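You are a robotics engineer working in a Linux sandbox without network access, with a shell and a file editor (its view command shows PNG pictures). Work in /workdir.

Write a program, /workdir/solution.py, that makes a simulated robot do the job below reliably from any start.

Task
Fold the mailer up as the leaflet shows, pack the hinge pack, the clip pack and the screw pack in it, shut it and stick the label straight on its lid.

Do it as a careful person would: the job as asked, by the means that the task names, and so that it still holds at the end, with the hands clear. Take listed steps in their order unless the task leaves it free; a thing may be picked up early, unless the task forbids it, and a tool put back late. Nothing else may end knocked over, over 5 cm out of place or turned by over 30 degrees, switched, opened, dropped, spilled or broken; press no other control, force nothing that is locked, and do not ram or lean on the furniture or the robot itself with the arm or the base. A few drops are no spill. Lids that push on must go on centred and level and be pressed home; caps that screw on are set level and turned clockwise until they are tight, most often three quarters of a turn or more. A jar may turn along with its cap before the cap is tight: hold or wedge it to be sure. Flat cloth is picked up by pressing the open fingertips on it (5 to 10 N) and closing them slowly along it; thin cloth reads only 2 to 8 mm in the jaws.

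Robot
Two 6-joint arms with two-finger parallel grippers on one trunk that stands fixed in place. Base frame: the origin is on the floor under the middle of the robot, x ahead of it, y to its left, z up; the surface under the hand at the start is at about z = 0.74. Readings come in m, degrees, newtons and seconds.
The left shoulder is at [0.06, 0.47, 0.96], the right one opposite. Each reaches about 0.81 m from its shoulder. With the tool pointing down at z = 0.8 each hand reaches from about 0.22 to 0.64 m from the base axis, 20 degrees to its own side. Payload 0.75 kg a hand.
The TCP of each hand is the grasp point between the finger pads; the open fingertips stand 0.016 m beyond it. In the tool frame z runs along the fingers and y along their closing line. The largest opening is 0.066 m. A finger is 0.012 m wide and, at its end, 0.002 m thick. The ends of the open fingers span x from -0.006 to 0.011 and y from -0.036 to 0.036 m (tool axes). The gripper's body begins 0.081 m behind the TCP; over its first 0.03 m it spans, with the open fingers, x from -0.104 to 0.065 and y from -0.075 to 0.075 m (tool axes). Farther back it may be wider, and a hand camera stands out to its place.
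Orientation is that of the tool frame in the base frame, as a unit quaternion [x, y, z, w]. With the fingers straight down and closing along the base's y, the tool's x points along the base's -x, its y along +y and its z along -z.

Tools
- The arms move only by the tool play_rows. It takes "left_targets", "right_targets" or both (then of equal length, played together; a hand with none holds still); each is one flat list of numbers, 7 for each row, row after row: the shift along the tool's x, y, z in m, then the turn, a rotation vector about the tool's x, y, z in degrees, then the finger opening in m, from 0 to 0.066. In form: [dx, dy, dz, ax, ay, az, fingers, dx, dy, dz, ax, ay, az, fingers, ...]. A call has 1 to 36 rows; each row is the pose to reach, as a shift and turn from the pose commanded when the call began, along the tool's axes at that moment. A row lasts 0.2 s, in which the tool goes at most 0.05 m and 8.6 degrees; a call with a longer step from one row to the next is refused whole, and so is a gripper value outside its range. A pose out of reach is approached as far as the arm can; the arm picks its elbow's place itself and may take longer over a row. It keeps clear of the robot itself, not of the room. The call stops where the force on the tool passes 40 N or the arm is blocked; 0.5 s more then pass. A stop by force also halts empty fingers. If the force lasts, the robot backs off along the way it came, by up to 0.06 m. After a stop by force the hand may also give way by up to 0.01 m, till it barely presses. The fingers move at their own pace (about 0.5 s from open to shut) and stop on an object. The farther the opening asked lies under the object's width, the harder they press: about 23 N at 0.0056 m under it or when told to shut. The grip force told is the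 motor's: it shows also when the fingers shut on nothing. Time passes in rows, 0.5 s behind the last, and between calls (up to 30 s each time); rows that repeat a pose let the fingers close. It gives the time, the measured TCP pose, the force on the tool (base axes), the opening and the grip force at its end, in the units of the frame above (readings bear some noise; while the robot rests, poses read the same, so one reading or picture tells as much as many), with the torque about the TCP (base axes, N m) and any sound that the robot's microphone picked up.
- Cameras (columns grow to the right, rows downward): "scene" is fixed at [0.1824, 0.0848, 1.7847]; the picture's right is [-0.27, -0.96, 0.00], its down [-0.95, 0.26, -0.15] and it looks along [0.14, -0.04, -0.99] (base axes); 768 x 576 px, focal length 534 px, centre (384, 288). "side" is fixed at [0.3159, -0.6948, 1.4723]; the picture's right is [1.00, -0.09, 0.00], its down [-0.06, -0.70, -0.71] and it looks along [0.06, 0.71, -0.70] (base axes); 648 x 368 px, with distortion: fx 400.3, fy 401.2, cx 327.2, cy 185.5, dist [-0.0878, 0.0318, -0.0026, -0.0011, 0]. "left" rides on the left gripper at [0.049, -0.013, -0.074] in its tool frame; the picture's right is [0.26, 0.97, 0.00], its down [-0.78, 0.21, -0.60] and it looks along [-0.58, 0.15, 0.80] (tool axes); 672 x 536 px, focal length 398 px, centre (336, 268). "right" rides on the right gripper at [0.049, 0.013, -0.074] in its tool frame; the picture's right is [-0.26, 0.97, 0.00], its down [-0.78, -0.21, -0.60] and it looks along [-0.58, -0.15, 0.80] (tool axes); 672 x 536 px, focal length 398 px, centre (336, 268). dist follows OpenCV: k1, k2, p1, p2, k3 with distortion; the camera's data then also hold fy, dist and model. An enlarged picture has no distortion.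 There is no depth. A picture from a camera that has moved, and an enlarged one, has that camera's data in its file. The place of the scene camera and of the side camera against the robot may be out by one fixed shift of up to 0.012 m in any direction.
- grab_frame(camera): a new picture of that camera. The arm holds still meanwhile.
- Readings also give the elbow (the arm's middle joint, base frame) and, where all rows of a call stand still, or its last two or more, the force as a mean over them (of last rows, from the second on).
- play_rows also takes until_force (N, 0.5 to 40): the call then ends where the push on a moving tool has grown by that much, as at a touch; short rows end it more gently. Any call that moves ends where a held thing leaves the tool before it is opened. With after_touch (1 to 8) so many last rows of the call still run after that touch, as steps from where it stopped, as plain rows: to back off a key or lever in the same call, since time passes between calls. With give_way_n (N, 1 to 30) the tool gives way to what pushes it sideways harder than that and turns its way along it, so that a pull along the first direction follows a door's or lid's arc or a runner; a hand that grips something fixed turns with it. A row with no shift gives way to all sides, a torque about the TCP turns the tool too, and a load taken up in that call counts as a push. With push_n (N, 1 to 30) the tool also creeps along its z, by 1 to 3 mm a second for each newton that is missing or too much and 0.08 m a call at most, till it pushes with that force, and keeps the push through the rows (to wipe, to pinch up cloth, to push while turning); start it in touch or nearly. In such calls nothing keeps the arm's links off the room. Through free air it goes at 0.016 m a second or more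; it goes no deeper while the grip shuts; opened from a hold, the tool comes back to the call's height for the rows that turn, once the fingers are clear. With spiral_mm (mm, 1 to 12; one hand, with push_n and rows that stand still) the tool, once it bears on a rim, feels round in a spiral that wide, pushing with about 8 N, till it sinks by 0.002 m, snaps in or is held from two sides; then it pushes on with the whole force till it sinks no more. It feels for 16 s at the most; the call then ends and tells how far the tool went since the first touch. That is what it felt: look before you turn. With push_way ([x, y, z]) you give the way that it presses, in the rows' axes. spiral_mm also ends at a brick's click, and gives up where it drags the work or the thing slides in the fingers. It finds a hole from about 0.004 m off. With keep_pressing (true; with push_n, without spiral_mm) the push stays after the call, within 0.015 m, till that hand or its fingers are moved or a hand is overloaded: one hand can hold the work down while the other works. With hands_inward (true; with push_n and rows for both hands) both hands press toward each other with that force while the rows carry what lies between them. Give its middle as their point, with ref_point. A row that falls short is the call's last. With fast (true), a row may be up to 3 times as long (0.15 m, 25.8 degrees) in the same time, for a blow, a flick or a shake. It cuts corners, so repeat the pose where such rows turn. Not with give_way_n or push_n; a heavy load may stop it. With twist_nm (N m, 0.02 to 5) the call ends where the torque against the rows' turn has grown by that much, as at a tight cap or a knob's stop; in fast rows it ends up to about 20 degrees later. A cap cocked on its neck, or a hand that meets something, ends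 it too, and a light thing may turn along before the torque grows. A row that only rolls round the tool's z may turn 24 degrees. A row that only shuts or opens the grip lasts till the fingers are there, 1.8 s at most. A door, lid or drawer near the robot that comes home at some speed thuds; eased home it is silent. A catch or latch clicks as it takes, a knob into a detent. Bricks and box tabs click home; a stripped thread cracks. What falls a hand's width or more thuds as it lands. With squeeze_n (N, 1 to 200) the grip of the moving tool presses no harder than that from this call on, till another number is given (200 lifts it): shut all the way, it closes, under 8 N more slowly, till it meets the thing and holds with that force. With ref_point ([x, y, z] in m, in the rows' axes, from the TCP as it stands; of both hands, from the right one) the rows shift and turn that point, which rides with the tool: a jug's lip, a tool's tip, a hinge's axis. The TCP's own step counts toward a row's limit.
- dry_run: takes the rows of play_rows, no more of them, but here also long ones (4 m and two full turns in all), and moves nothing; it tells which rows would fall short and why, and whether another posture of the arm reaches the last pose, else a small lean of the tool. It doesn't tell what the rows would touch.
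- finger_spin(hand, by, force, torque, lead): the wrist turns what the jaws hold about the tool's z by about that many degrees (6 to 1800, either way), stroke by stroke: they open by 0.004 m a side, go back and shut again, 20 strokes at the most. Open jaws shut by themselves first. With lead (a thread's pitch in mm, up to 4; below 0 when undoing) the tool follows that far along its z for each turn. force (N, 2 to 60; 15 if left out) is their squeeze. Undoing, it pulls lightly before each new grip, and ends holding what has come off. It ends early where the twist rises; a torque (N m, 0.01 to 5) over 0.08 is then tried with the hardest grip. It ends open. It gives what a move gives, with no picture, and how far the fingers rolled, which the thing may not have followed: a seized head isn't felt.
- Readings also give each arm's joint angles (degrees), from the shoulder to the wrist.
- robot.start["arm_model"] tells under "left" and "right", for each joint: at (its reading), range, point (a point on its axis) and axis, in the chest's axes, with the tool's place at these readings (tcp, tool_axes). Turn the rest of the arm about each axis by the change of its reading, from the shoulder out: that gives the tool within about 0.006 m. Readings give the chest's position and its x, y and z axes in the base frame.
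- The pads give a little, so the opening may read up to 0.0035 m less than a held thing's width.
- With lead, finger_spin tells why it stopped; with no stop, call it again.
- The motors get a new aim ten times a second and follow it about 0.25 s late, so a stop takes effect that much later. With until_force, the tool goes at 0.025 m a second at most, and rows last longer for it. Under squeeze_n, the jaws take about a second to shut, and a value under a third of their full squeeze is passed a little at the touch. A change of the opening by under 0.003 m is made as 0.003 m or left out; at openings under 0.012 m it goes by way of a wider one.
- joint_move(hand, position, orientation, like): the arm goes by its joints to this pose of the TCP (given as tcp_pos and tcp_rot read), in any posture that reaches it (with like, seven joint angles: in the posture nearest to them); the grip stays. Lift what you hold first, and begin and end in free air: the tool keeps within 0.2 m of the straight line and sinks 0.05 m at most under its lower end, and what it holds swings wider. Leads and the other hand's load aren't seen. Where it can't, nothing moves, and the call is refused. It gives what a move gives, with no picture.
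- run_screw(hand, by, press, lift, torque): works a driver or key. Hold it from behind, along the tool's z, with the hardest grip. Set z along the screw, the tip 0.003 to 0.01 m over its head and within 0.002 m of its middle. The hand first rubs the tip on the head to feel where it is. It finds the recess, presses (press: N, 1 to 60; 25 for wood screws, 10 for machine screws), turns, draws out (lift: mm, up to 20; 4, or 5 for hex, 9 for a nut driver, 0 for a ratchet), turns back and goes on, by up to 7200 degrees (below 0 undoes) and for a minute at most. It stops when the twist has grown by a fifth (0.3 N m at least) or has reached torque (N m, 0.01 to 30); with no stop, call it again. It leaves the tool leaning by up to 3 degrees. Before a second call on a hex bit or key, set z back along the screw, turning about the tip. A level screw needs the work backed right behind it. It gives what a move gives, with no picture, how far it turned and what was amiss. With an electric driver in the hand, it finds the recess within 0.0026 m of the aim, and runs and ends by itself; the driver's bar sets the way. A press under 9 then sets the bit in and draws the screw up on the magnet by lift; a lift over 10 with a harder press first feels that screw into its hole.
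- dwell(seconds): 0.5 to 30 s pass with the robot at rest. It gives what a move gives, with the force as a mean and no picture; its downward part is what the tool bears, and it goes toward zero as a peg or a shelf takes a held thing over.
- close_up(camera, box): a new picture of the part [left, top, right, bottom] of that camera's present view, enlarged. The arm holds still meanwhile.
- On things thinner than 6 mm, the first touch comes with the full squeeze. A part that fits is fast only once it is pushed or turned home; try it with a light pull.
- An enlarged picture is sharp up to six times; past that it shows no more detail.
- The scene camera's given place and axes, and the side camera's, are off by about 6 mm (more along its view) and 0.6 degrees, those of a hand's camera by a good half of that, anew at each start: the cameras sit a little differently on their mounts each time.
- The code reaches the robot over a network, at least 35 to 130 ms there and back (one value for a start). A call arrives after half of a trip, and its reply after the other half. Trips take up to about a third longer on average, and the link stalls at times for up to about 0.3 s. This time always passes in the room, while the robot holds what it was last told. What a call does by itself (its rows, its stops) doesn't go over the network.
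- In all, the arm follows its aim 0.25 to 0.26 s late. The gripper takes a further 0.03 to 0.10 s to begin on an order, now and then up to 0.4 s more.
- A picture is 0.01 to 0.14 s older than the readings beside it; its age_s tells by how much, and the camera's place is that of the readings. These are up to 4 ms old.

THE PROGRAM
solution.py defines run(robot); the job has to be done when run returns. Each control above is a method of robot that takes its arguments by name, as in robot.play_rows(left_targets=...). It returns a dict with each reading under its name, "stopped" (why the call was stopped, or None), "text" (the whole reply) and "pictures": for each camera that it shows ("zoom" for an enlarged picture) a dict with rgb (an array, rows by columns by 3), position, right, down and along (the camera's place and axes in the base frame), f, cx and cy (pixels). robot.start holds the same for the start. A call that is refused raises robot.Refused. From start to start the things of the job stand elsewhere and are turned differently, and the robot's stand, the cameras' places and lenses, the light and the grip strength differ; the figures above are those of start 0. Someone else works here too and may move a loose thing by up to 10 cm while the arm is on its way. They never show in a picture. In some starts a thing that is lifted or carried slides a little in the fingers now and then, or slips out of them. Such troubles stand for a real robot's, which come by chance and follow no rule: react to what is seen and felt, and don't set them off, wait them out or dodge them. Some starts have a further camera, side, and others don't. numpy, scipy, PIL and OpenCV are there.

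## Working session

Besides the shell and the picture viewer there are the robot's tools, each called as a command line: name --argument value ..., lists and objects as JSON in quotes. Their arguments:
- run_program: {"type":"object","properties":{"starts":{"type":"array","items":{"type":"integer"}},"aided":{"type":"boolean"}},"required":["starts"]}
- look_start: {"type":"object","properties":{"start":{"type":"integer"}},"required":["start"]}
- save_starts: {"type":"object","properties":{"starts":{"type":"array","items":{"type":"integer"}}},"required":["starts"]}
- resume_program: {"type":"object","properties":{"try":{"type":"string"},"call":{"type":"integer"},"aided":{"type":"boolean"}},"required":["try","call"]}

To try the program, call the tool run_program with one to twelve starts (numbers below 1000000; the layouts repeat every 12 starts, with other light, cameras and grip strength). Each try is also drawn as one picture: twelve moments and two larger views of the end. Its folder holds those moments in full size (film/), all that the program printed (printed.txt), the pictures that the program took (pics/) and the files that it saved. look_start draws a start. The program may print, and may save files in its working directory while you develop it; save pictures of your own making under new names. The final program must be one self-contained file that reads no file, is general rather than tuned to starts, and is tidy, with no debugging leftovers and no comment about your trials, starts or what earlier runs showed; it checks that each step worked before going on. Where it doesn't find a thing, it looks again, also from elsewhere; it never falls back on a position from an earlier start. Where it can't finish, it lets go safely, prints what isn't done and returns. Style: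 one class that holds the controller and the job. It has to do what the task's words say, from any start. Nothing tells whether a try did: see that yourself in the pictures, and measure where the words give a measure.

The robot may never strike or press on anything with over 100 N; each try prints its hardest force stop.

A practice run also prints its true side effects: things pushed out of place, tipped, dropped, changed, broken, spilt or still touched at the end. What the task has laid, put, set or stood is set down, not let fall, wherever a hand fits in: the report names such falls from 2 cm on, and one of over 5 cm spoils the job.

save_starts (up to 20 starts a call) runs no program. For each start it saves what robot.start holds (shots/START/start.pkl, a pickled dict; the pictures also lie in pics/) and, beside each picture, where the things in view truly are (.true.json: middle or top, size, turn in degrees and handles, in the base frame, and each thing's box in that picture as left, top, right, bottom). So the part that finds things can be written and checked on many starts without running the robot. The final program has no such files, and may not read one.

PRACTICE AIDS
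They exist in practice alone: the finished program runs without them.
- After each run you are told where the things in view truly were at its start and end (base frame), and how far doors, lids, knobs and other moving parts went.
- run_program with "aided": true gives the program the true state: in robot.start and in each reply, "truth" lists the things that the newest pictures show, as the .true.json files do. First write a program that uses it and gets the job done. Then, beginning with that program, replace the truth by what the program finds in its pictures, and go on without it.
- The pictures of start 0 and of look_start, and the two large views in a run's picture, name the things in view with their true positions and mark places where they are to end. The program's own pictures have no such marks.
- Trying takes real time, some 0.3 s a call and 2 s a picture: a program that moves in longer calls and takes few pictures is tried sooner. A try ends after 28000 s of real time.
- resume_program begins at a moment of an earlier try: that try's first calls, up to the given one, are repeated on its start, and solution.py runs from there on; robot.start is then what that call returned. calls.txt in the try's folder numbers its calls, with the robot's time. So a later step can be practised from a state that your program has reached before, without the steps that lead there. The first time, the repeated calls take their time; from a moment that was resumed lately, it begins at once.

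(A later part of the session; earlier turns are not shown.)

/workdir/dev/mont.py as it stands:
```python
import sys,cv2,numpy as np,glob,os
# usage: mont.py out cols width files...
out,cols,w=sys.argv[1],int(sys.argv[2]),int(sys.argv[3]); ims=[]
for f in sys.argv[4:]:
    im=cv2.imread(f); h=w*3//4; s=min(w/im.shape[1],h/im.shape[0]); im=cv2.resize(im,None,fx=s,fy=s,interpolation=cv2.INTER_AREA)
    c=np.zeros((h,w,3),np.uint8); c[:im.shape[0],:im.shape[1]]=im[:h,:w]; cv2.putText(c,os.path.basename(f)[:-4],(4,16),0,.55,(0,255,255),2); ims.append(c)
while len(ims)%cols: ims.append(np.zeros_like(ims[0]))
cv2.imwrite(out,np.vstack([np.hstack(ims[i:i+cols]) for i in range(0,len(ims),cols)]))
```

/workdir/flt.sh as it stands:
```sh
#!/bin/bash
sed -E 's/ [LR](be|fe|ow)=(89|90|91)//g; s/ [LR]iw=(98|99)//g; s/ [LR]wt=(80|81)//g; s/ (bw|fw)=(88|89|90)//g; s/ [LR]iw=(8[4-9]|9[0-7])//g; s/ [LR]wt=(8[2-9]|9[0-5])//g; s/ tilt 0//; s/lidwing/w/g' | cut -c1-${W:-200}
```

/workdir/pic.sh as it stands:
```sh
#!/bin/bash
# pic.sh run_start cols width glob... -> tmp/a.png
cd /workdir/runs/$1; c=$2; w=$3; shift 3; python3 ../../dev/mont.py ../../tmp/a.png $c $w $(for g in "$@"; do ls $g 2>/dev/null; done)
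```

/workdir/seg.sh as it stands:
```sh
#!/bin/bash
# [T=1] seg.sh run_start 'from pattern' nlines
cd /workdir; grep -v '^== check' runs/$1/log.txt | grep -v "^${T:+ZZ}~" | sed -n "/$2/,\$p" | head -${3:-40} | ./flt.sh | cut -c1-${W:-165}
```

```bash
cd /workdir && ./seg.sh 094_start10 '===== the tuck flap' 120
```

```text
===== the tuck flap 0 643 974.8
  #53 held box [1. 2. 2.] 0 
  #54 clamped box [1. 2. 2.] 0  Lw=8 lid=-2 tuckflap=1
  #55 tuck box [2. 3. 1.] -1  Lw=8 tuckflap=112
  #56 look box [0. 2. 1.] 0  Lw=8 tuckflap=64
     fit 0.953 [385.1  41.5] -89.8 front=88 back=89
  #57 look box [3. 3. 1.] 0  Lw=8 tuckflap=64
     fit 0.863 [384.3  43.8] -90.0 front=91(89) back=89(89) tuck=61(64)
===== the left wing 0 673 1015.5
  #58 held box [0. 2. 1.] 0  Lw=8
  more -3.1 -1.0
  more -2.3 -1.7
held t=1055.7 l p=[-55.6  45.3 107.9] err=[-1.4  0.2  0.3] rot=[0.1 0.3 0.2] op=0.0
  #59  box [0. 2. 1.] 0  Lw=158 lid=-5 tuckflap=64
  #60 look box [-0.  2.  1.] 0  Lw=92 tuckflap=64
     fit 0.971 [385.2  40.6] -89.7 front=89 back=89 wingL=94(92)
===== the right wing 0 697 1071.5
  #61 held box [-0.  2.  1.] 0 
  more -1.6 -0.4
  more -2.2 -1.0
held t=1109.9 r p=[ 54.8  48.5 106. ] err=[ 0.5  2.  -1.7] rot=[-0.3 -0.  -0.7] op=0.0
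  #62  box [-0.  2.  1.] 0  lid=-6 Rw=167 tuckflap=64
  #63 look box [-0.  2.  1.] 0  Lw=92 Rw=99 tuckflap=64
     fit 0.95 [385.5  40.7] -89.6 front=89 back=88 wingR=102(99)
===== shutting the lid 0 719 1125.5
  #64 held box [-0.  2.  1.] 0  lid=-1 Rw=99 tuckflap=64
  #65 rest box [-0.  1.  1.] 1  Lw=92 lid=75 Rw=99 tuckflap=64
  #66 pinched box [-0.  1.  1.] 1  bw=91 lid=75 Rw=99 tuckflap=64
  #67 54 box [-0.  1.  1.] 1  bw=91 lid=78 Rw=99 tuckflap=64
  #68 61 box [-0.  1.  1.] 1  bw=91 lid=84 Rw=99 tuckflap=57
  #69 66 box [-0.  1.  1.] 1  bw=91 fw=91 lid=86 Rw=99 tuckflap=48
  #70 70 box [-0.  1.  1.] 1  bw=91 fw=91 lid=87 Rw=99 tuckflap=42
  #71 shut box [-3. -5.  2.] 4  bw=91 fw=91 lid=87 Rw=99 tuckflap=25
  #72 look box [-0.  3.  2.] -1  Lw=92 lid=54 tuckflap=47
     fit 0.991 [377.2  43.7] -85.5 front=91 back=92 lid=53(54)
  #73 look box [1. 3. 2.] 0  bw=91 fw=91 Lw=92 lid=54 tuckflap=47
     fit 0.881 [376.7  45.1] -85.6 front=92(91) back=92(91) lid=52(54)
===== shutting the lid 1 768 1190.7
  #74 held box [-0.  3.  1.] -1  bw=91 fw=91 lid=54 Rw=99 tuckflap=47
  #75 rest box [-0.  3.  1.] -1  fw=91 Lw=92 lid=54 Rw=99 tuckflap=47
  #76 pinched box [-0.  3.  1.] -1  fw=91 Lw=92 lid=62 Rw=99 tuckflap=109
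  #77 54 box [-0.  3.  1.] -1  fw=91 Lw=92 lid=68 Rw=103 tuckflap=108
  #78 61 box [-0.  3.  1.] -1  fw=91 Lw=92 lid=73 Rw=113 tuckflap=106
  #79 66 box [-0.  3.  1.] -1  fw=91 lid=76 Rw=117 tuckflap=105
  #80 70 box [-0.  3.  1.] -1  lid=76 Rw=117 tuckflap=104
  #81 shut box [-0.  3.  1.] -1  lid=92 Rw=99 tuckflap=88
  #82 look box [-2.  2.  2.] 0  Lw=92 lid=92
     fit 0.959 [378.5  41.8] -85.6 front=89 back=92 lid=5(92)
===== shutting the lid 2 814 1241.3
  #83 held box [-2.  2.  2.] 0  bw=91 lid=92 Rw=99 tuckflap=88
  #84 rest box [-2.  2.  1.] 0  bw=91 lid=92 Rw=99 tuckflap=88
  #85 pinched box [-2.  2.  1.] 0  bw=91 lid=92 Rw=99 tuckflap=88
  #86 54 box [-2.  2.  1.] 0  bw=91 lid=92 Rw=99 tuckflap=88
  #87 61 box [-2.  2.  1.] 0  bw=91 lid=92 Rw=99 tuckflap=88
  #88 66 box [-2.  2.  1.] 0  bw=91 lid=92 Rw=99 tuckflap=88
  #89 70 box [-2.  2.  1.] 0  bw=91 lid=92 Rw=99 tuckflap=88
  #90 shut box [-2.  2.  1.] 0  Lw=92 lid=92 Rw=99 tuckflap=88
  #91 look box [-0.  2.  1.] 0  Lw=92 lid=92
     fit 0.961 [378.9  44.5] -85.3 front=89 back=92 lid=19(92)
===== shutting the lid 3 862 1307.2
  #92 held box [-0.  2.  1.] 0  bw=91 lid=92 Rw=99 tuckflap=88
  #93 rest box [-0.  2.  1.] 0  bw=91 lid=92 Rw=99 tuckflap=88
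  #94 pinched box [-0.  2.  1.] 0  bw=91 lid=92 Rw=99 tuckflap=88
  #95 54 box [-0.  2.  1.] 0  bw=91 lid=92 Rw=99 tuckflap=88
  #96 61 box [-0.  2.  1.] 0  bw=91 lid=92 Rw=99 tuckflap=88
  #97 66 box [-0.  2.  1.] 0  bw=91 lid=92 Rw=99 tuckflap=88
  #98 70 box [-0.  2.  1.] 0  bw=91 lid=92 Rw=99 tuckflap=88
  #99 shut box [-0.  2.  1.] 0  Lw=92 lid=92 Rw=99 tuckflap=88
  #100 look box [-2.  3.  1.] 0  Lw=92 lid=92
     fit 0.977 [378.5  43.1] -85.3 front=90 back=92 lid=6(92)
NOT DONE shutting the lid 4 tries did not do it
  #101 end box [-2.  3.  1.] 0  Lw=92 lid=92
```

```bash
cd /workdir && cat src/f_pack.py src/h_label.py
```

```text
    # ------------------------------------------------------------------ the packs
    def find_pack(self, view, name):
        """Where a view shows a pack: its foot in the base frame, its yaw and its size as it lies; or None."""
        channel, least, (length, width, height), _ = PACKS[name]
        own = view.soft[..., channel]
        mask = (own - np.delete(view.soft, channel, 2).max(2)) / (own + 20) > least
        mask = cv2.morphologyEx(mask.astype(np.uint8), cv2.MORPH_CLOSE, np.ones((7, 7), np.uint8))
        ways, found = A([turn("z", angle)[:2, 0] for angle in range(0, 360, 10)]).T, []
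        for blob in cv2.findContours(mask, cv2.RETR_EXTERNAL, cv2.CHAIN_APPROX_SIMPLE)[0]:
            pixels = cv2.convexHull(blob)[:, 0] + 0.5
            outline = view.point(pixels, self.table + height)
            middle, area = outline.mean(0), cv2.contourArea(outline[:, :2].astype(np.float32))
            if not (0.25 < area / (length * width) < 3 and 170 < middle[0] < 760 and abs(middle[1]) < 640):
                continue
            scale = norm(middle - view.place) / view.f
            for size, yaw in product(A([(length, width, height), (length, height, width)]), (0, 60, 120)):
                def misfit(x):
                    corners = (CUBE * size) @ turn("z", x[2]).T + [x[0], x[1], self.table]
                    return scale * ((view.pixel(corners) @ ways).max(0) - (pixels @ ways).max(0) - 0.5)
                fit = least_squares(misfit, [*middle[:2], yaw], loss="cauchy", f_scale=1.5, max_nfev=30)
                found.append((fit.cost + 25 * (size[2] > height), A([*fit.x[:2], self.table]), fit.x[2], size))
        self.cost = min(found, key=lambda f: f[0])[0] if found else None
        return min(found, key=lambda f: f[0])[1:] if found else None

    def locate(self, name):
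        """Notes where a pack lies, by the scene camera or else by the left hand's from several places."""
        for vantage in (None, (400, 60), (330, 300), (480, 300), (330, 480), (480, 480), (400, -100)):
            if vantage:
                self.fly(left=(self.local([*vantage, self.table + 200]), pointing(-35 - self.yaw, 72, 180), 66))
            seen = self.find_pack(self.scene_view(), name)
            seen = seen and self.find_pack(self.scene_view(seen[0], 300), name)
            seen = seen or self.find_pack(self.hand_view("left"), name)
            if seen:
                self.packs[name] = seen
                print('locate', name, seen, self.cost)
                return
        raise Trouble(f"the {name} is not to be seen")

    def pack_top(self, name):
        """Points on a pack's top, in the base frame."""
        foot, yaw, size = self.packs[name]
        return foot + (PACK_TOP * size) @ turn("z", yaw).T

    def in_mailer(self, name):
        return (abs(self.local(self.packs[name][0])[:2]) < [90, 54]).all()

    def stowed(self, name):
        """Whether a pack lies at its place in the mailer and leaves room for wings and tuck flap."""
        top = self.local(self.pack_top(name))[:, :2]
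        return (abs(top - [0, 10]) < [82, 46]).all() and norm(top.mean(0) - PACKS[name][3]) < 16

    def slide_pack(self, h, name):
        """Slides a pack by a fingertip on its top: in the mailer to its place, else to a free spot near by."""
        foot, _, size = self.packs[name]
        start, points = self.local(foot) + size * UP, self.obstacles(h, name)
        if self.in_mailer(name):
            tracks = [np.linspace(start, [*PACKS[name][3], start[2]], 3) + 3 * UP]
        else:
            tracks = [np.linspace(start, self.local([x, y, self.table + size[2]]), 5)
                      for x in range(320, 561, 20) for y in range(290, 471, 20)]
        track = min(tracks, key=lambda track: norm(track[-1] - start) + 4 * sum(
            max(0, 65 - norm(points - place).min()) for place in track[1:]))
        tools = [pointing(azimuth - self.yaw, pitch, 180) for pitch in (78, 62) for azimuth in (-35, 0, -70, 35, -105)]
        tool = max(tools, key=lambda tool: min(min(20, clearance(points, place, tool)) - 30 * (not self.easy(h, place, tool))
                                               for place in track))
        print('slide', name, self.world(track[0]), self.world(track[-1]))
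        self.drag({h: (track, tool)}, 6)

    def make_room(self):
        """Slides packs aside that lie where the mailer's left end is to be folded."""
        for name in PACKS:
            for _ in range(3):
                self.locate(name)
                if not (abs(self.pack_top(name)[:, :2] - [430, 0]) < [140, 234]).all(1).any():
                    break
                self.slide_pack("left", name)
                self.park("left")

    def grasp_for(self, h, name):
        """Fingertip place and tool axes with which a hand can take a pack by its long sides, or None."""
        foot, yaw, size = self.packs[name]
        place, points = self.local(foot) + (size[2] - 11 + 3 * self.in_mailer(name)) * UP, self.obstacles(h, name)

        def ease(tool):
            joints = [self.solve(h, place + way, tool) for way in (0, 62 * UP + 12 * tool[:, 0])]
            if any(q is None for q in joints):
                return -1
            return min(12, clearance(points, place, tool, size[1] + 20), *(min(q[2] - 20, q[4] - 10, 175 - abs(q[5])) for q in joints))

        tool = max((pointing(yaw - self.yaw + flip, pitch, 180) for pitch in (72, 81, 62) for flip in (0, 180)), key=ease)
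        return (place, tool) if ease(tool) > 3 else None

    def holding(self, h, name):
        if abs(self.opening(h) + 1.5 - self.packs[name][2][1]) > 5:
            raise Trouble(f"the {name} is not in the fingers")

    def close_in(self, h, name):
        """Brings a hand over a pack and checks its place from there; gives the grasp, or None if there is none."""
        for _ in range(4):
            grasp, (foot, yaw, _) = self.grasp_for(h, name), self.packs[name]
            if grasp is None:
                return None
            self.fly(**{h: (grasp[0] + 62 * UP + 12 * grasp[1][:, 0], grasp[1], 66)})
            self.call("dwell", seconds=0.5)
            seen = self.find_pack(self.hand_view(h), name)
            if seen is None:
                raise Trouble(f"the {name} is not where it was")
            self.packs[name] = seen
            print('seen', name, seen, self.cost, seen[0] - foot)
            if norm(seen[0] - foot) < 14 and abs(wrap(seen[1] - yaw, 180)) < 20:
                return self.grasp_for(h, name)
        raise Trouble(f"the {name} keeps moving")

    def take_pack(self, h, name, place, tool):
        """Grips a pack gently and lifts it clear."""
        self.fly(**{h: (place + 26 * UP, tool, self.packs[name][2][1] + 20)})
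        self.settle(h, within=1.5)
        self.go(h, (place,), step=10)
        if self.lag(h)[2] > 4:
            raise Trouble(f"a finger came down on the {name}")
        self.go(h, (None, None, 0), (None,), (None,), squeeze_n=12)
        self.holding(h, name)
        self.go(h, (place + (34 + 42 * self.in_mailer(name)) * UP,), step=12)
        self.holding(h, name)

    def carry_pack(self, h, name):
        """Carries a pack to beside the mailer, where the hand has room to turn."""
        joints = [self.goal[h]] + [row[0] for row in self.route(h, A([270 * SIDE[h], -45, 55]), pointing(90, 88, 180), 0, name)]
        self.play({h: [(a + (b - a) * k / 3, 0, 0 * UP) for a, b in zip(joints, joints[1:]) for k in (1, 2, 3)]})
        self.holding(h, name)

    def put_pack(self, h, name):
        """Sets a pack down at its place in the mailer, the hand leaning off the side wall."""
        (x, y), size = PACKS[name][3], self.packs[name][2]
        place, tool = A([x, y, size[2] - 8 + abs(x) / 12]), turn("y", -x / 4) @ pointing(90, 72, 180)
        above = place + 68 * UP + [0, -16, 0]
        self.go(h, ([180 * SIDE[h], -40, above[2] + 6], pointing(90, 82, 180)), step=20)
        self.holding(h, name)
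        self.check_place()
        self.go(h, (above, tool), step=20)
        self.holding(h, name)
        self.go(h, (place + 24 * UP,), step=15)
        self.settle(h, within=1.2)
        self.go(h, (place,), (None, None, None, -3 * UP), step=6)
        self.holding(h, name)
        self.go(h, (None, None, size[1] + 6, 0 * UP), (None,))
        self.go(h, (place - 25 * tool[:, 2],), (above + 15 * UP,), step=12)

    def set_down(self, h):
        """Lowers what a hand may hold till it bears on something."""
        while self.grip[h] == 0 and self.opening(h) > 10 and self.aim(h)[0][2] > 9 and self.lag(h)[2] < 5:
            self.go(h, (self.aim(h)[0] - 6 * UP,))

    def stow(self, h, name):
        """Puts a pack into the mailer, or slides it if the fingers have no room round it."""
        grasp = self.close_in(h, name)
        if grasp is None:
            self.slide_pack(h, name)
            return
        try:
            self.take_pack(h, name, *grasp)
            self.carry_pack(h, name)
            self.put_pack(h, name)
        except Trouble:
            self.set_down(h)
            raise
    # ------------------------------------------------------------------ the label
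    def seek_label(self, view):
        """Where a scene view best shows a white label on a dark feeder, as a label pose."""
        colours, grid = self.plan_view(view, self.table + FEEDER_HEIGHT, 2.5)
        white = np.log(cv2.morphologyEx(colours.min(2), cv2.MORPH_CLOSE, np.ones((5, 5), np.uint8)) + 15)
        white = cv2.copyMakeBorder(white, *[45] * 4, cv2.BORDER_REPLICATE)
        near = np.uint8((abs(grid - [470, -380]) < [190, 200]).all(-1))     # within the right hand's reach
        offsets, best = np.moveaxis(np.mgrid[-45:46, -45:46], 0, -1) * 2.5, (-np.inf,)
        for yaw in range(0, 360, 5):
            x, y = np.moveaxis(offsets @ turn("z", yaw)[:2, :2], -1, 0)
            label = (abs(x) < 28) & (abs(y) < 41)
            parts = (x > 33) & (x < 55) & (abs(y - 25) < 38), (x < -33) & (x > -55) & (abs(y - 25) < 38), (abs(x) < 50) & (abs(y - 68) < 22)
            light, *dark = (cv2.matchTemplate(white, np.float32(part / part.sum()), cv2.TM_CCORR) for part in (label, *parts))
            _, score, _, (j, i) = cv2.minMaxLoc(light - np.max(dark, 0), near)
            best = max(best, (score, *grid[i, j], yaw))
        self.cost = best[0]
        return A([*best[1:3], self.table + FEEDER_HEIGHT, wrap(best[3]), 0, 0])

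    @staticmethod
    def label_axes(pose):
        return turn("z", pose[3]) @ turn("x", -pose[4]) @ turn("y", pose[5])

    def fit_label(self, view, guess, spread, start=-50):
        """Fits the label's pose (base place, yaw, dip, roll) to its outline from `start` along it on; None if it isn't there."""
        scale = view.f / norm(guess[:3] - view.place)
        white = np.log(cv2.morphologyEx(view.soft[..., 2], cv2.MORPH_CLOSE, np.ones((2 * int(1.5 * scale) + 3,) * 2, np.uint8)) + 15)
        rim, out = LABEL_RIM[LABEL_RIM[:, 1] > start], LABEL_OUT[LABEL_RIM[:, 1] > start]

        def misfit(pose):
            error = ((view.pixel(pose[:3] + rim @ self.label_axes(pose).T) - at) * normal).sum(1)[fall > 0.1]
            return np.r_[np.arcsinh(error / (reach / 6)), (pose - guess) / spread]

        pose = guess
        for reach in np.maximum(3, scale * A([14, 10, 5, 2, 1])):
            axes = self.label_axes(pose)
            at, normal, fall = view.edges(white, pose[:3] + rim @ axes.T, np.cross(UP, out) @ axes.T, out @ axes.T, reach)
            pose = least_squares(misfit, pose, max_nfev=20).x
        self.cost = (abs(misfit(pose)[:-6]) < 1.7).sum() / len(rim)
        return pose if (abs(misfit(pose)[:-6]) < 1.7).sum() > 0.55 * len(rim) else None

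    def take_label(self, h):
        """Grips the label by the end that stands out over its feeder and peels it off."""
        def grasp(pose, y, z, opening=None):
            axes = turn("z", pose[3] - self.yaw)
            return self.local(pose[:3]) + axes @ [0, y, z], axes @ pointing(90, 28, 90), opening

        pose = self.seek_label(self.scene_view())
        pose = self.fit_label(self.scene_view(pose[:3], 260), pose, A([8, 8, 0.5, 8, 0.5, 0.5]))
        if pose is None:
            raise Trouble("the label is not on its feeder")
        print('label', pose, self.cost)
        self.rebend(h, -1)
        self.fly(**{h: grasp(pose, -55, 38, 66)})
        self.settle(h, within=2)
        pose = self.fit_label(self.hand_view(h), pose, A([8, 8, 8, 3, 3, 3]))
        if pose is None:
            raise Trouble("the hand's camera does not show the label")
        print('label', pose, self.cost)
        self.go(h, grasp(pose, -56, 13, 30), step=12)
        self.settle(h, within=1.5)
        self.go(h, grasp(pose, -29, 2), step=7)
        self.settle(h, within=1.2)
        self.go(h, (None, None, 0), (None,), (None,), squeeze_n=15)
        self.go(h, *[grasp(pose, y, z) for y, z in ((-26, 12), (-20, 30), (-13, 60), (-13, 95))], step=6)

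    def aim_label(self, h):
        """Holds the label over its place on the lid, steering by the scene camera."""
        place, yaw, bias = LABEL_PLACE + [0, -16, 50], 0, np.zeros(3)
        self.fly(**{h: (place + 30 * UP, pointing(90, 28, 90))})
        for _ in range(5):
            self.go(h, (place, pointing(90 + yaw, 28, 90)), step=12)
            self.settle(h)
            self.fit(self.scene_view(self.world([0, 0, 30]), 420))
            tip, tool = self.pose(h)
            guess = np.r_[self.world(tip + 23 * tool[:, 2] - 2.5 * UP) + bias, self.yaw + yaw, 35, 0]
            pose = self.fit_label(self.scene_view(guess[:3], 240), guess, A([8, 8, 1, 5, 1, 1]), -12)
            if pose is None:
                raise Trouble("the label is not in the fingers")
            far = self.local(pose[:3] + 42.5 * self.label_axes(pose)[:, 1])
            miss, askew = (LABEL_PLACE + [0, 41, 0] - far) * [1, 1, 0], wrap(self.yaw - pose[3])
            print('aim', pose, self.cost, miss, askew); self.ang()
            if norm(miss) < 2 and abs(askew) < 0.8:
                return
            bias += pose[:3] - guess[:3]
            place, yaw = (far + miss + turn("z", askew) @ (tip - far)) * [1, 1, 0] + place * UP, yaw + askew
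        if norm(miss) > 4 or abs(askew) > 2:
            raise Trouble("the label cannot be held over its place")

    def lay_label(self, h):
        """Lays the label down from its far edge on; the other hand holds it there while the finger is drawn out."""
        over = self.aim(h)[0] * [1, 1, 0] + LABEL_PLACE * UP
        self.go(h, *[(over + [0, y, z],) for y, z in ((0, 37), (-4, 30), (-8.5, 21), (-11, 12), (-12, 6))], step=3)
        self.press(8, **{OTHER[h]: (LABEL_PLACE + [0, 18, 3], pointing(90 + 90 * SIDE[OTHER[h]], 62))})
        self.go(h, (None, None, 7), (None,), (over + [0, -22, 8],), step=3)
        self.go(h, (over + [0, -42, 12],), step=5)
        self.go(h, (over + [25, -42, 30],), (over + [60, -25, 80],), step=15)
        self.release(OTHER[h], up=70)

    def dab_label(self, h):
        """Presses the label down all over; rubbing would shift the mailer."""
        tool = pointing(90, 84)
        self.fly(**{h: (LABEL_PLACE + [0, 34, 30], tool, 0)})
        for opening, places in ((0, (34, 11, -11, -34)), (44, (-35, -12, 12, 35))):
            for y in places:
                above = LABEL_PLACE + [0, y, 12]
                self.go(h, (above, tool, opening), (None,), step=12)
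                self.settle(h, within=2.5)
                self.go(h, (above - 12 * UP,), (None, None, None, -11 * UP), *[(None,)] * 5, (None, None, None, 0 * UP), (above,), step=6)
        self.go(h, (above + 50 * UP,))

    def labelled(self):
        """Whether the label lies straight on the lid, clear of its edges."""
        guess = np.r_[self.world(LABEL_PLACE), self.yaw, 0, 0]
        pose = self.fit_label(self.scene_view(guess[:3], 240), guess, A([8, 8, 0.5, 5, 1, 1]))
        print('labelled', None if pose is None else (self.local(pose[:3]), wrap(pose[3] - self.yaw)), self.cost)
        return pose is not None and abs(wrap(pose[3] - self.yaw)) < 4 and abs(self.local(pose[:3])[1] - LABEL_PLACE[1]) < 9

    def stick_label(self):
        self.take_label("right")
        self.aim_label("right")
        self.lay_label("right")
```

```bash
cd /workdir && ./pic.sh 094_start10 4 480 's064*side*' 's065*side*' 's066*side*' 's069*side*' 's075*side*' 's076*side*' 's077*side*' 's078*side*' 's079*side*' 's080*side*' 's081*side*' 's082*'; ls runs/094_start10 | grep -E 's0(6[4-9]|7[0-9]|8[0-2])' | head -50
```

```text
s064_held_right.png
s064_held_scene.png
s064_held_side.png
s065_rest_scene.png
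s065_rest_side.png
s066_pinched_scene.png
s066_pinched_side.png
s067_54_scene.png
s067_54_side.png
s068_61_scene.png
s068_61_side.png
s069_66_scene.png
s069_66_side.png
s070_70_scene.png
s070_70_side.png
s071_shut_scene.png
s071_shut_side.png
s072_lid.png
s073_lid.png
s074_held_right.png
s074_held_scene.png
s074_held_side.png
s075_rest_scene.png
s075_rest_side.png
s076_pinched_scene.png
s076_pinched_side.png
s077_54_scene.png
s077_54_side.png
s078_61_scene.png
s078_61_side.png
s079_66_scene.png
s079_66_side.png
s080_70_scene.png
s080_70_side.png
s081_shut_scene.png
s081_shut_side.png
s082_lid.png
```

View /workdir/tmp/a.png

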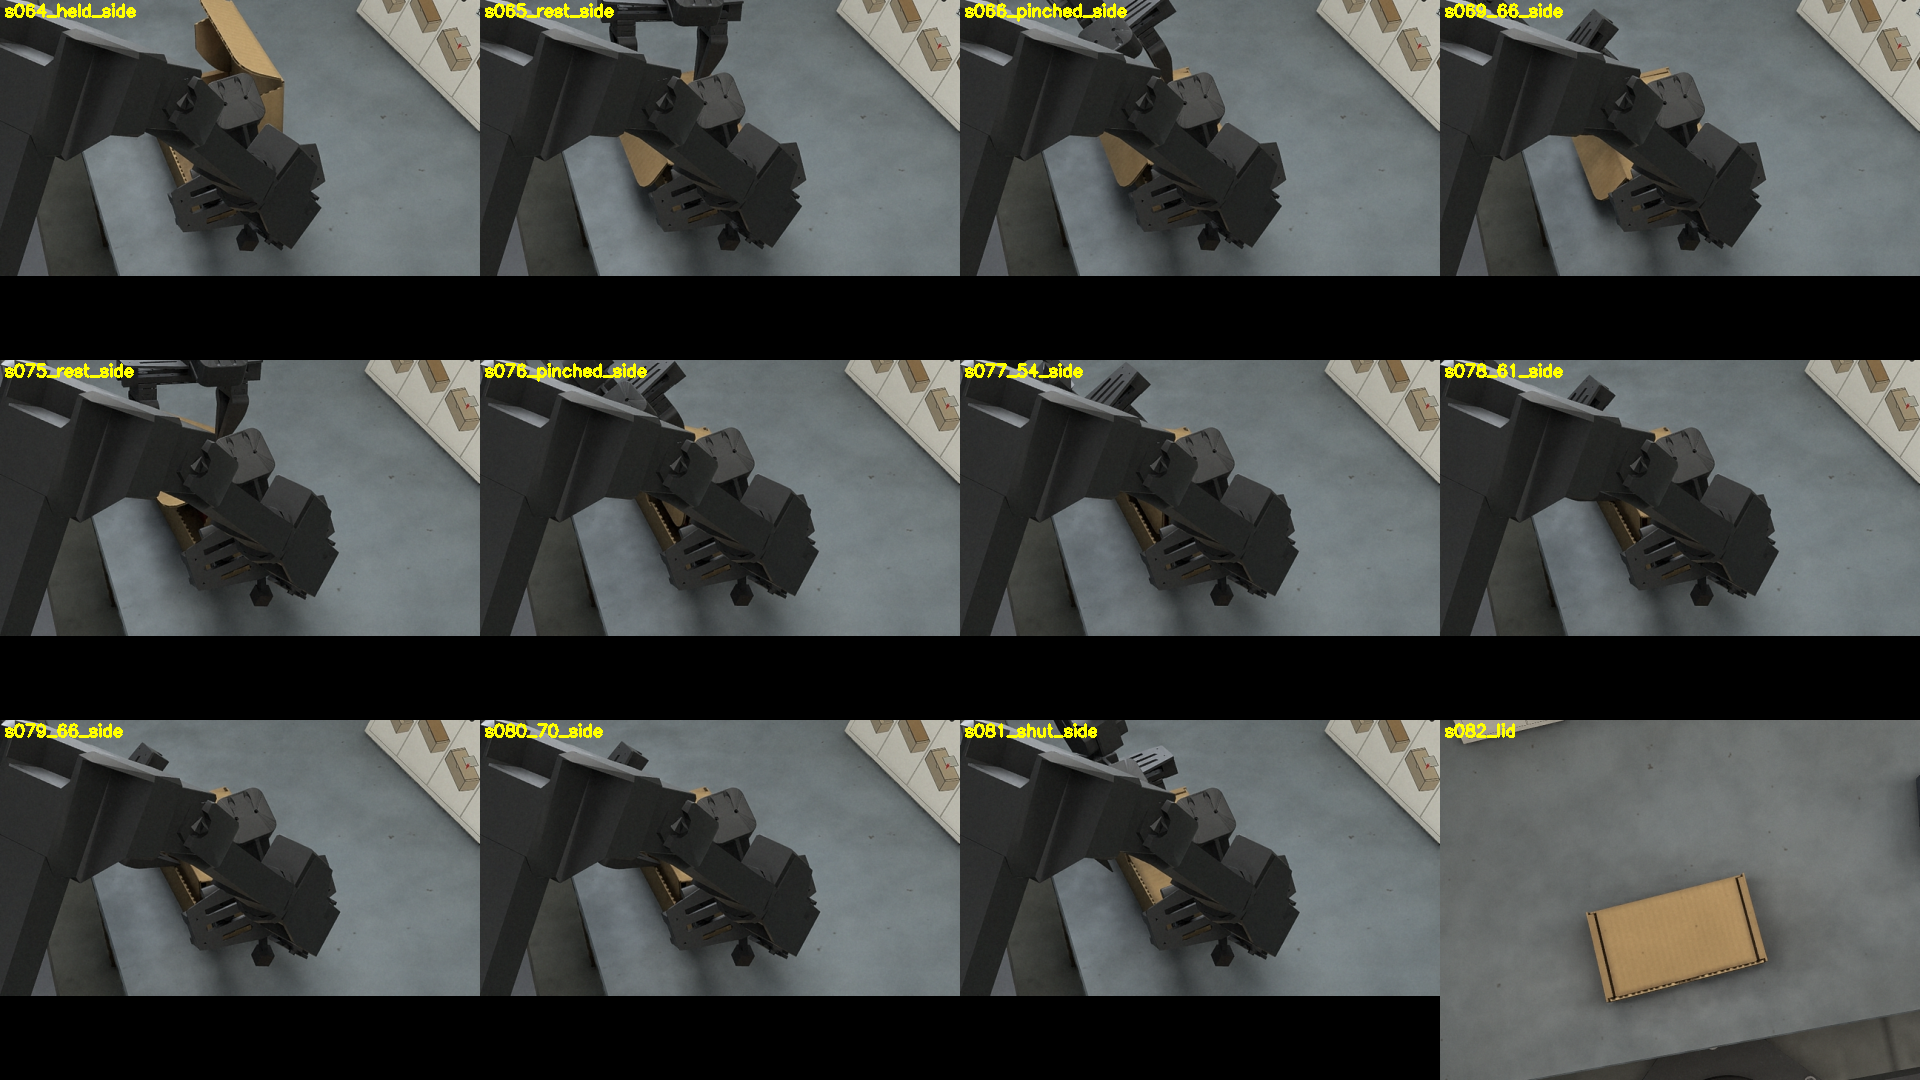

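```bash
cd /workdir && ./pic.sh 094_start10 3 640 's064*scene*' 's065*scene*' 's066*scene*' 's075*scene*' 's076*scene*' 's079*scene*'; T=1 ./seg.sh 094_start10 '===== shutting the lid 0' 40
```

```text
===== shutting the lid 0 719 1125.5
~ 721 t=1130.2 r p=[ 89.9 -15.   69.4] e=[-1.1 -1.   0.4] F=[0. 0. 0.] op=36
~ 722 t=1131.0 r p=[ 90.6 -14.2  68.6] e=[-0.4 -0.2 -0.4] F=[0. 0. 0.] op=36
~ 723 t=1132.8 r p=[ 90.3 -17.5  60.7] e=[-0.7 -3.5 -0.3] F=[ -1.3   0.  -16. ] op=36
  #64 held box [-0.  2.  1.] 0  lid=-1 Rw=99 tuckflap=64
~ 728 t=1136.6 l p=[  8.1  29.9 148.5] e=[ 1.1 -2.8 -0. ] F=[0. 0. 0.] op=66 | r p=[ 90.2 -17.6  60.8] e=[-0.8 -3.6 -0.2] F=[ -1.3   0.  -16. ] op=36
~ 729 t=1141.0 l p=[  7.2 -66.4  74.6] e=[-0.8  0.9  1.2] F=[ 0.  -0.3 -3. ] op=66 | r p=[ 90.7 -16.3  61.1] e=[-0.3 -2.3  0.1] F=[ -1.3   0.2 -16. ] op=36
~ 731 t=1152.4 l p=[  6.7 -27.  113.4] e=[ 0.4 -0.6  2.7] F=[ 0.  -0.2 -0.3] op=66 | r p=[ 90.6 -16.3  61.1] e=[-0.4 -2.3  0.1] F=[ -1.3   0.2 -16. ] op=36
  #65 rest box [-0.  1.  1.] 1  Lw=92 lid=75 Rw=99 tuckflap=64
~ 734 t=1153.6 l p=[  7.7 -29.4 106.9] e=[ 0.6 -2.2 -0.2] F=[ 0.  -0.2 -0.4] op=66 | r p=[ 90.6 -16.4  61.1] e=[-0.4 -2.4  0.1] F=[ -1.3   0.2 -16. ] op=36
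~ 735 t=1155.1 l p=[  7.2 -26.9 104.3] e=[-0.4 -1.2 -0.3] F=[ 0.  -0.2 -0.4] op=62 | r p=[ 90.6 -16.4  61.2] e=[-0.4 -2.4  0.2] F=[ -1.3   0.2 -16. ] op=36
~ 736 t=1156.6 l p=[  8.5 -25.9 102.7] e=[ 0.3 -1.9  0.3] F=[ 0.  -0.2 -0.4] op=59 | r p=[ 90.6 -16.4  61.2] e=[-0.4 -2.4  0.2] F=[ -1.3   0.2 -16. ] op=36
~ 737 t=1157.6 l p=[  9.  -23.8 100.2] e=[ 0.3 -1.8 -0.3] F=[ 0.  -0.2 -0.4] op=55 | r p=[ 90.6 -16.4  61.2] e=[-0.4 -2.4  0.2] F=[ -1.3   0.2 -16. ] op=36
~ 738 t=1158.8 l p=[  9.6 -21.4  99. ] e=[ 0.5 -1.7  0.2] F=[ 0.  -0.2 -0.4] op=51 | r p=[ 90.6 -16.4  61.2] e=[-0.4 -2.4  0.2] F=[ -1.3   0.2 -16. ] op=36
~ 739 t=1160.0 l p=[  9.9 -18.9  97.3] e=[ 0.4 -1.7 -0.1] F=[ 0.  -0.2 -0.4] op=47 | r p=[ 90.6 -16.4  61.2] e=[-0.4 -2.4  0.2] F=[ -1.3   0.2 -16. ] op=36
~ 740 t=1161.2 l p=[ 10.3 -16.2  95.5] e=[ 0.6 -1.6 -0.9] F=[ 0.  -0.2 -0.4] op=42 | r p=[ 90.6 -16.4  61.2] e=[-0.4 -2.4  0.2] F=[ -1.3   0.2 -16. ] op=36
~ 741 t=1162.4 l p=[ 10.5 -13.1  95.2] e=[ 0.6 -1.3 -0.6] F=[ 0.  -0.2 -0.4] op=37 | r p=[ 90.6 -16.4  61.2] e=[-0.4 -2.4  0.2] F=[ -1.3   0.2 -16. ] op=36
  #66 pinched box [-0.  1.  1.] 1  bw=91 lid=75 Rw=99 tuckflap=64
~ 744 t=1163.6 l p=[  9.  -16.6  87.2] e=[-1.3 -0.5 -0.5] F=[ 0.  -0.2 -1. ] op=36 | r p=[ 90.6 -16.4  61.2] e=[-0.4 -2.4  0.2] F=[ -1.3   0.2 -16. ] op=36
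  #67 54 box [-0.  1.  1.] 1  bw=91 lid=78 Rw=99 tuckflap=64
~ 747 t=1164.8 l p=[  9.1 -19.6  78.9] e=[-1.7 -0.3 -0.1] F=[ 0.  -0.2 -1.6] op=36 | r p=[ 90.6 -16.4  61.1] e=[-0.4 -2.4  0.1] F=[ -1.3   0.2 -16. ] op=36
  #68 61 box [-0.  1.  1.] 1  bw=91 lid=84 Rw=99 tuckflap=57
~ 750 t=1166.1 l p=[  9.3 -19.6  77.7] e=[-1.8  2.4  5.1] F=[ 0.  -0.2 -2. ] op=38 | r p=[ 90.7 -16.4  61.1] e=[-0.3 -2.4  0.1] F=[ -1.3   0.2 -16. ] op=36
  #69 66 box [-0.  1.  1.] 1  bw=91 fw=91 lid=86 Rw=99 tuckflap=48
~ 753 t=1167.3 l p=[  9.2 -18.4  78.1] e=[-2.2  7.1 11.1] F=[ 0.  -0.2 -2.3] op=42 | r p=[ 90.8 -16.3  61.1] e=[-0.2 -2.3  0.1] F=[ -1.3   0.2 -16. ] op=36
  #70 70 box [-0.  1.  1.] 1  bw=91 fw=91 lid=87 Rw=99 tuckflap=42
~ 756 t=1170.4 l p=[  5.4 -27.2  67.3] e=[-3.6 15.5 13.2] F=[  0.   0. -14.] op=57 | r p=[ 89.9 -17.4  60.9] e=[-1.1 -3.4 -0.1] F=[ -1.3  -0.  -16. ] op=36
  #71 shut box [-3. -5.  2.] 4  bw=91 fw=91 lid=87 Rw=99 tuckflap=25
~ 760 t=1181.8 l p=[ 10.3 -43.5 105. ] e=[ 1.4 -0.8  0.9] F=[0. 0. 0.] op=59 | r p=[ 89.8 -17.4  60.9] e=[-1.2 -3.4 -0.1] F=[ -1.3  -0.  -16. ] op=36
~ 761 t=1184.4 r p=[ 91.5 -13.8  99.8] e=[ 0.5  0.2 -1.2] F=[0. 0. 0.] op=36
  #72 look box [-0.  3.  2.] -1  Lw=92 lid=54 tuckflap=47
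     fit 0.991 [377.2  43.7] -85.5 front=91 back=92 lid=53(54)
  #73 look box [1. 3. 2.] 0  bw=91 fw=91 Lw=92 lid=54 tuckflap=47
     fit 0.881 [376.7  45.1] -85.6 front=92(91) back=92(91) lid=52(54)
===== shutting the lid 1 768 1190.7
~ 770 t=1197.3 r p=[ 90.6 -16.2  68.7] e=[-0.4 -2.2 -0.3] F=[0. 0. 0.] op=36
~ 771 t=1198.1 r p=[ 91.8 -13.1  69.3] e=[0.8 0.9 0.3] F=[0. 0. 0.] op=36
~ 772 t=1198.9 r p=[ 91.  -13.4  68.4] e=[ 0.   0.6 -0.6] F=[0. 0. 0.] op=36
~ 773 t=1199.8 r p=[ 90.  -14.4  70.2] e=[-1.  -0.4  1.2] F=[0. 0. 0.] op=36
~ 774 t=1200.6 r p=[ 90.  -13.9  69.9] e=[-1.   0.1  0.9] F=[0. 0. 0.] op=36
```

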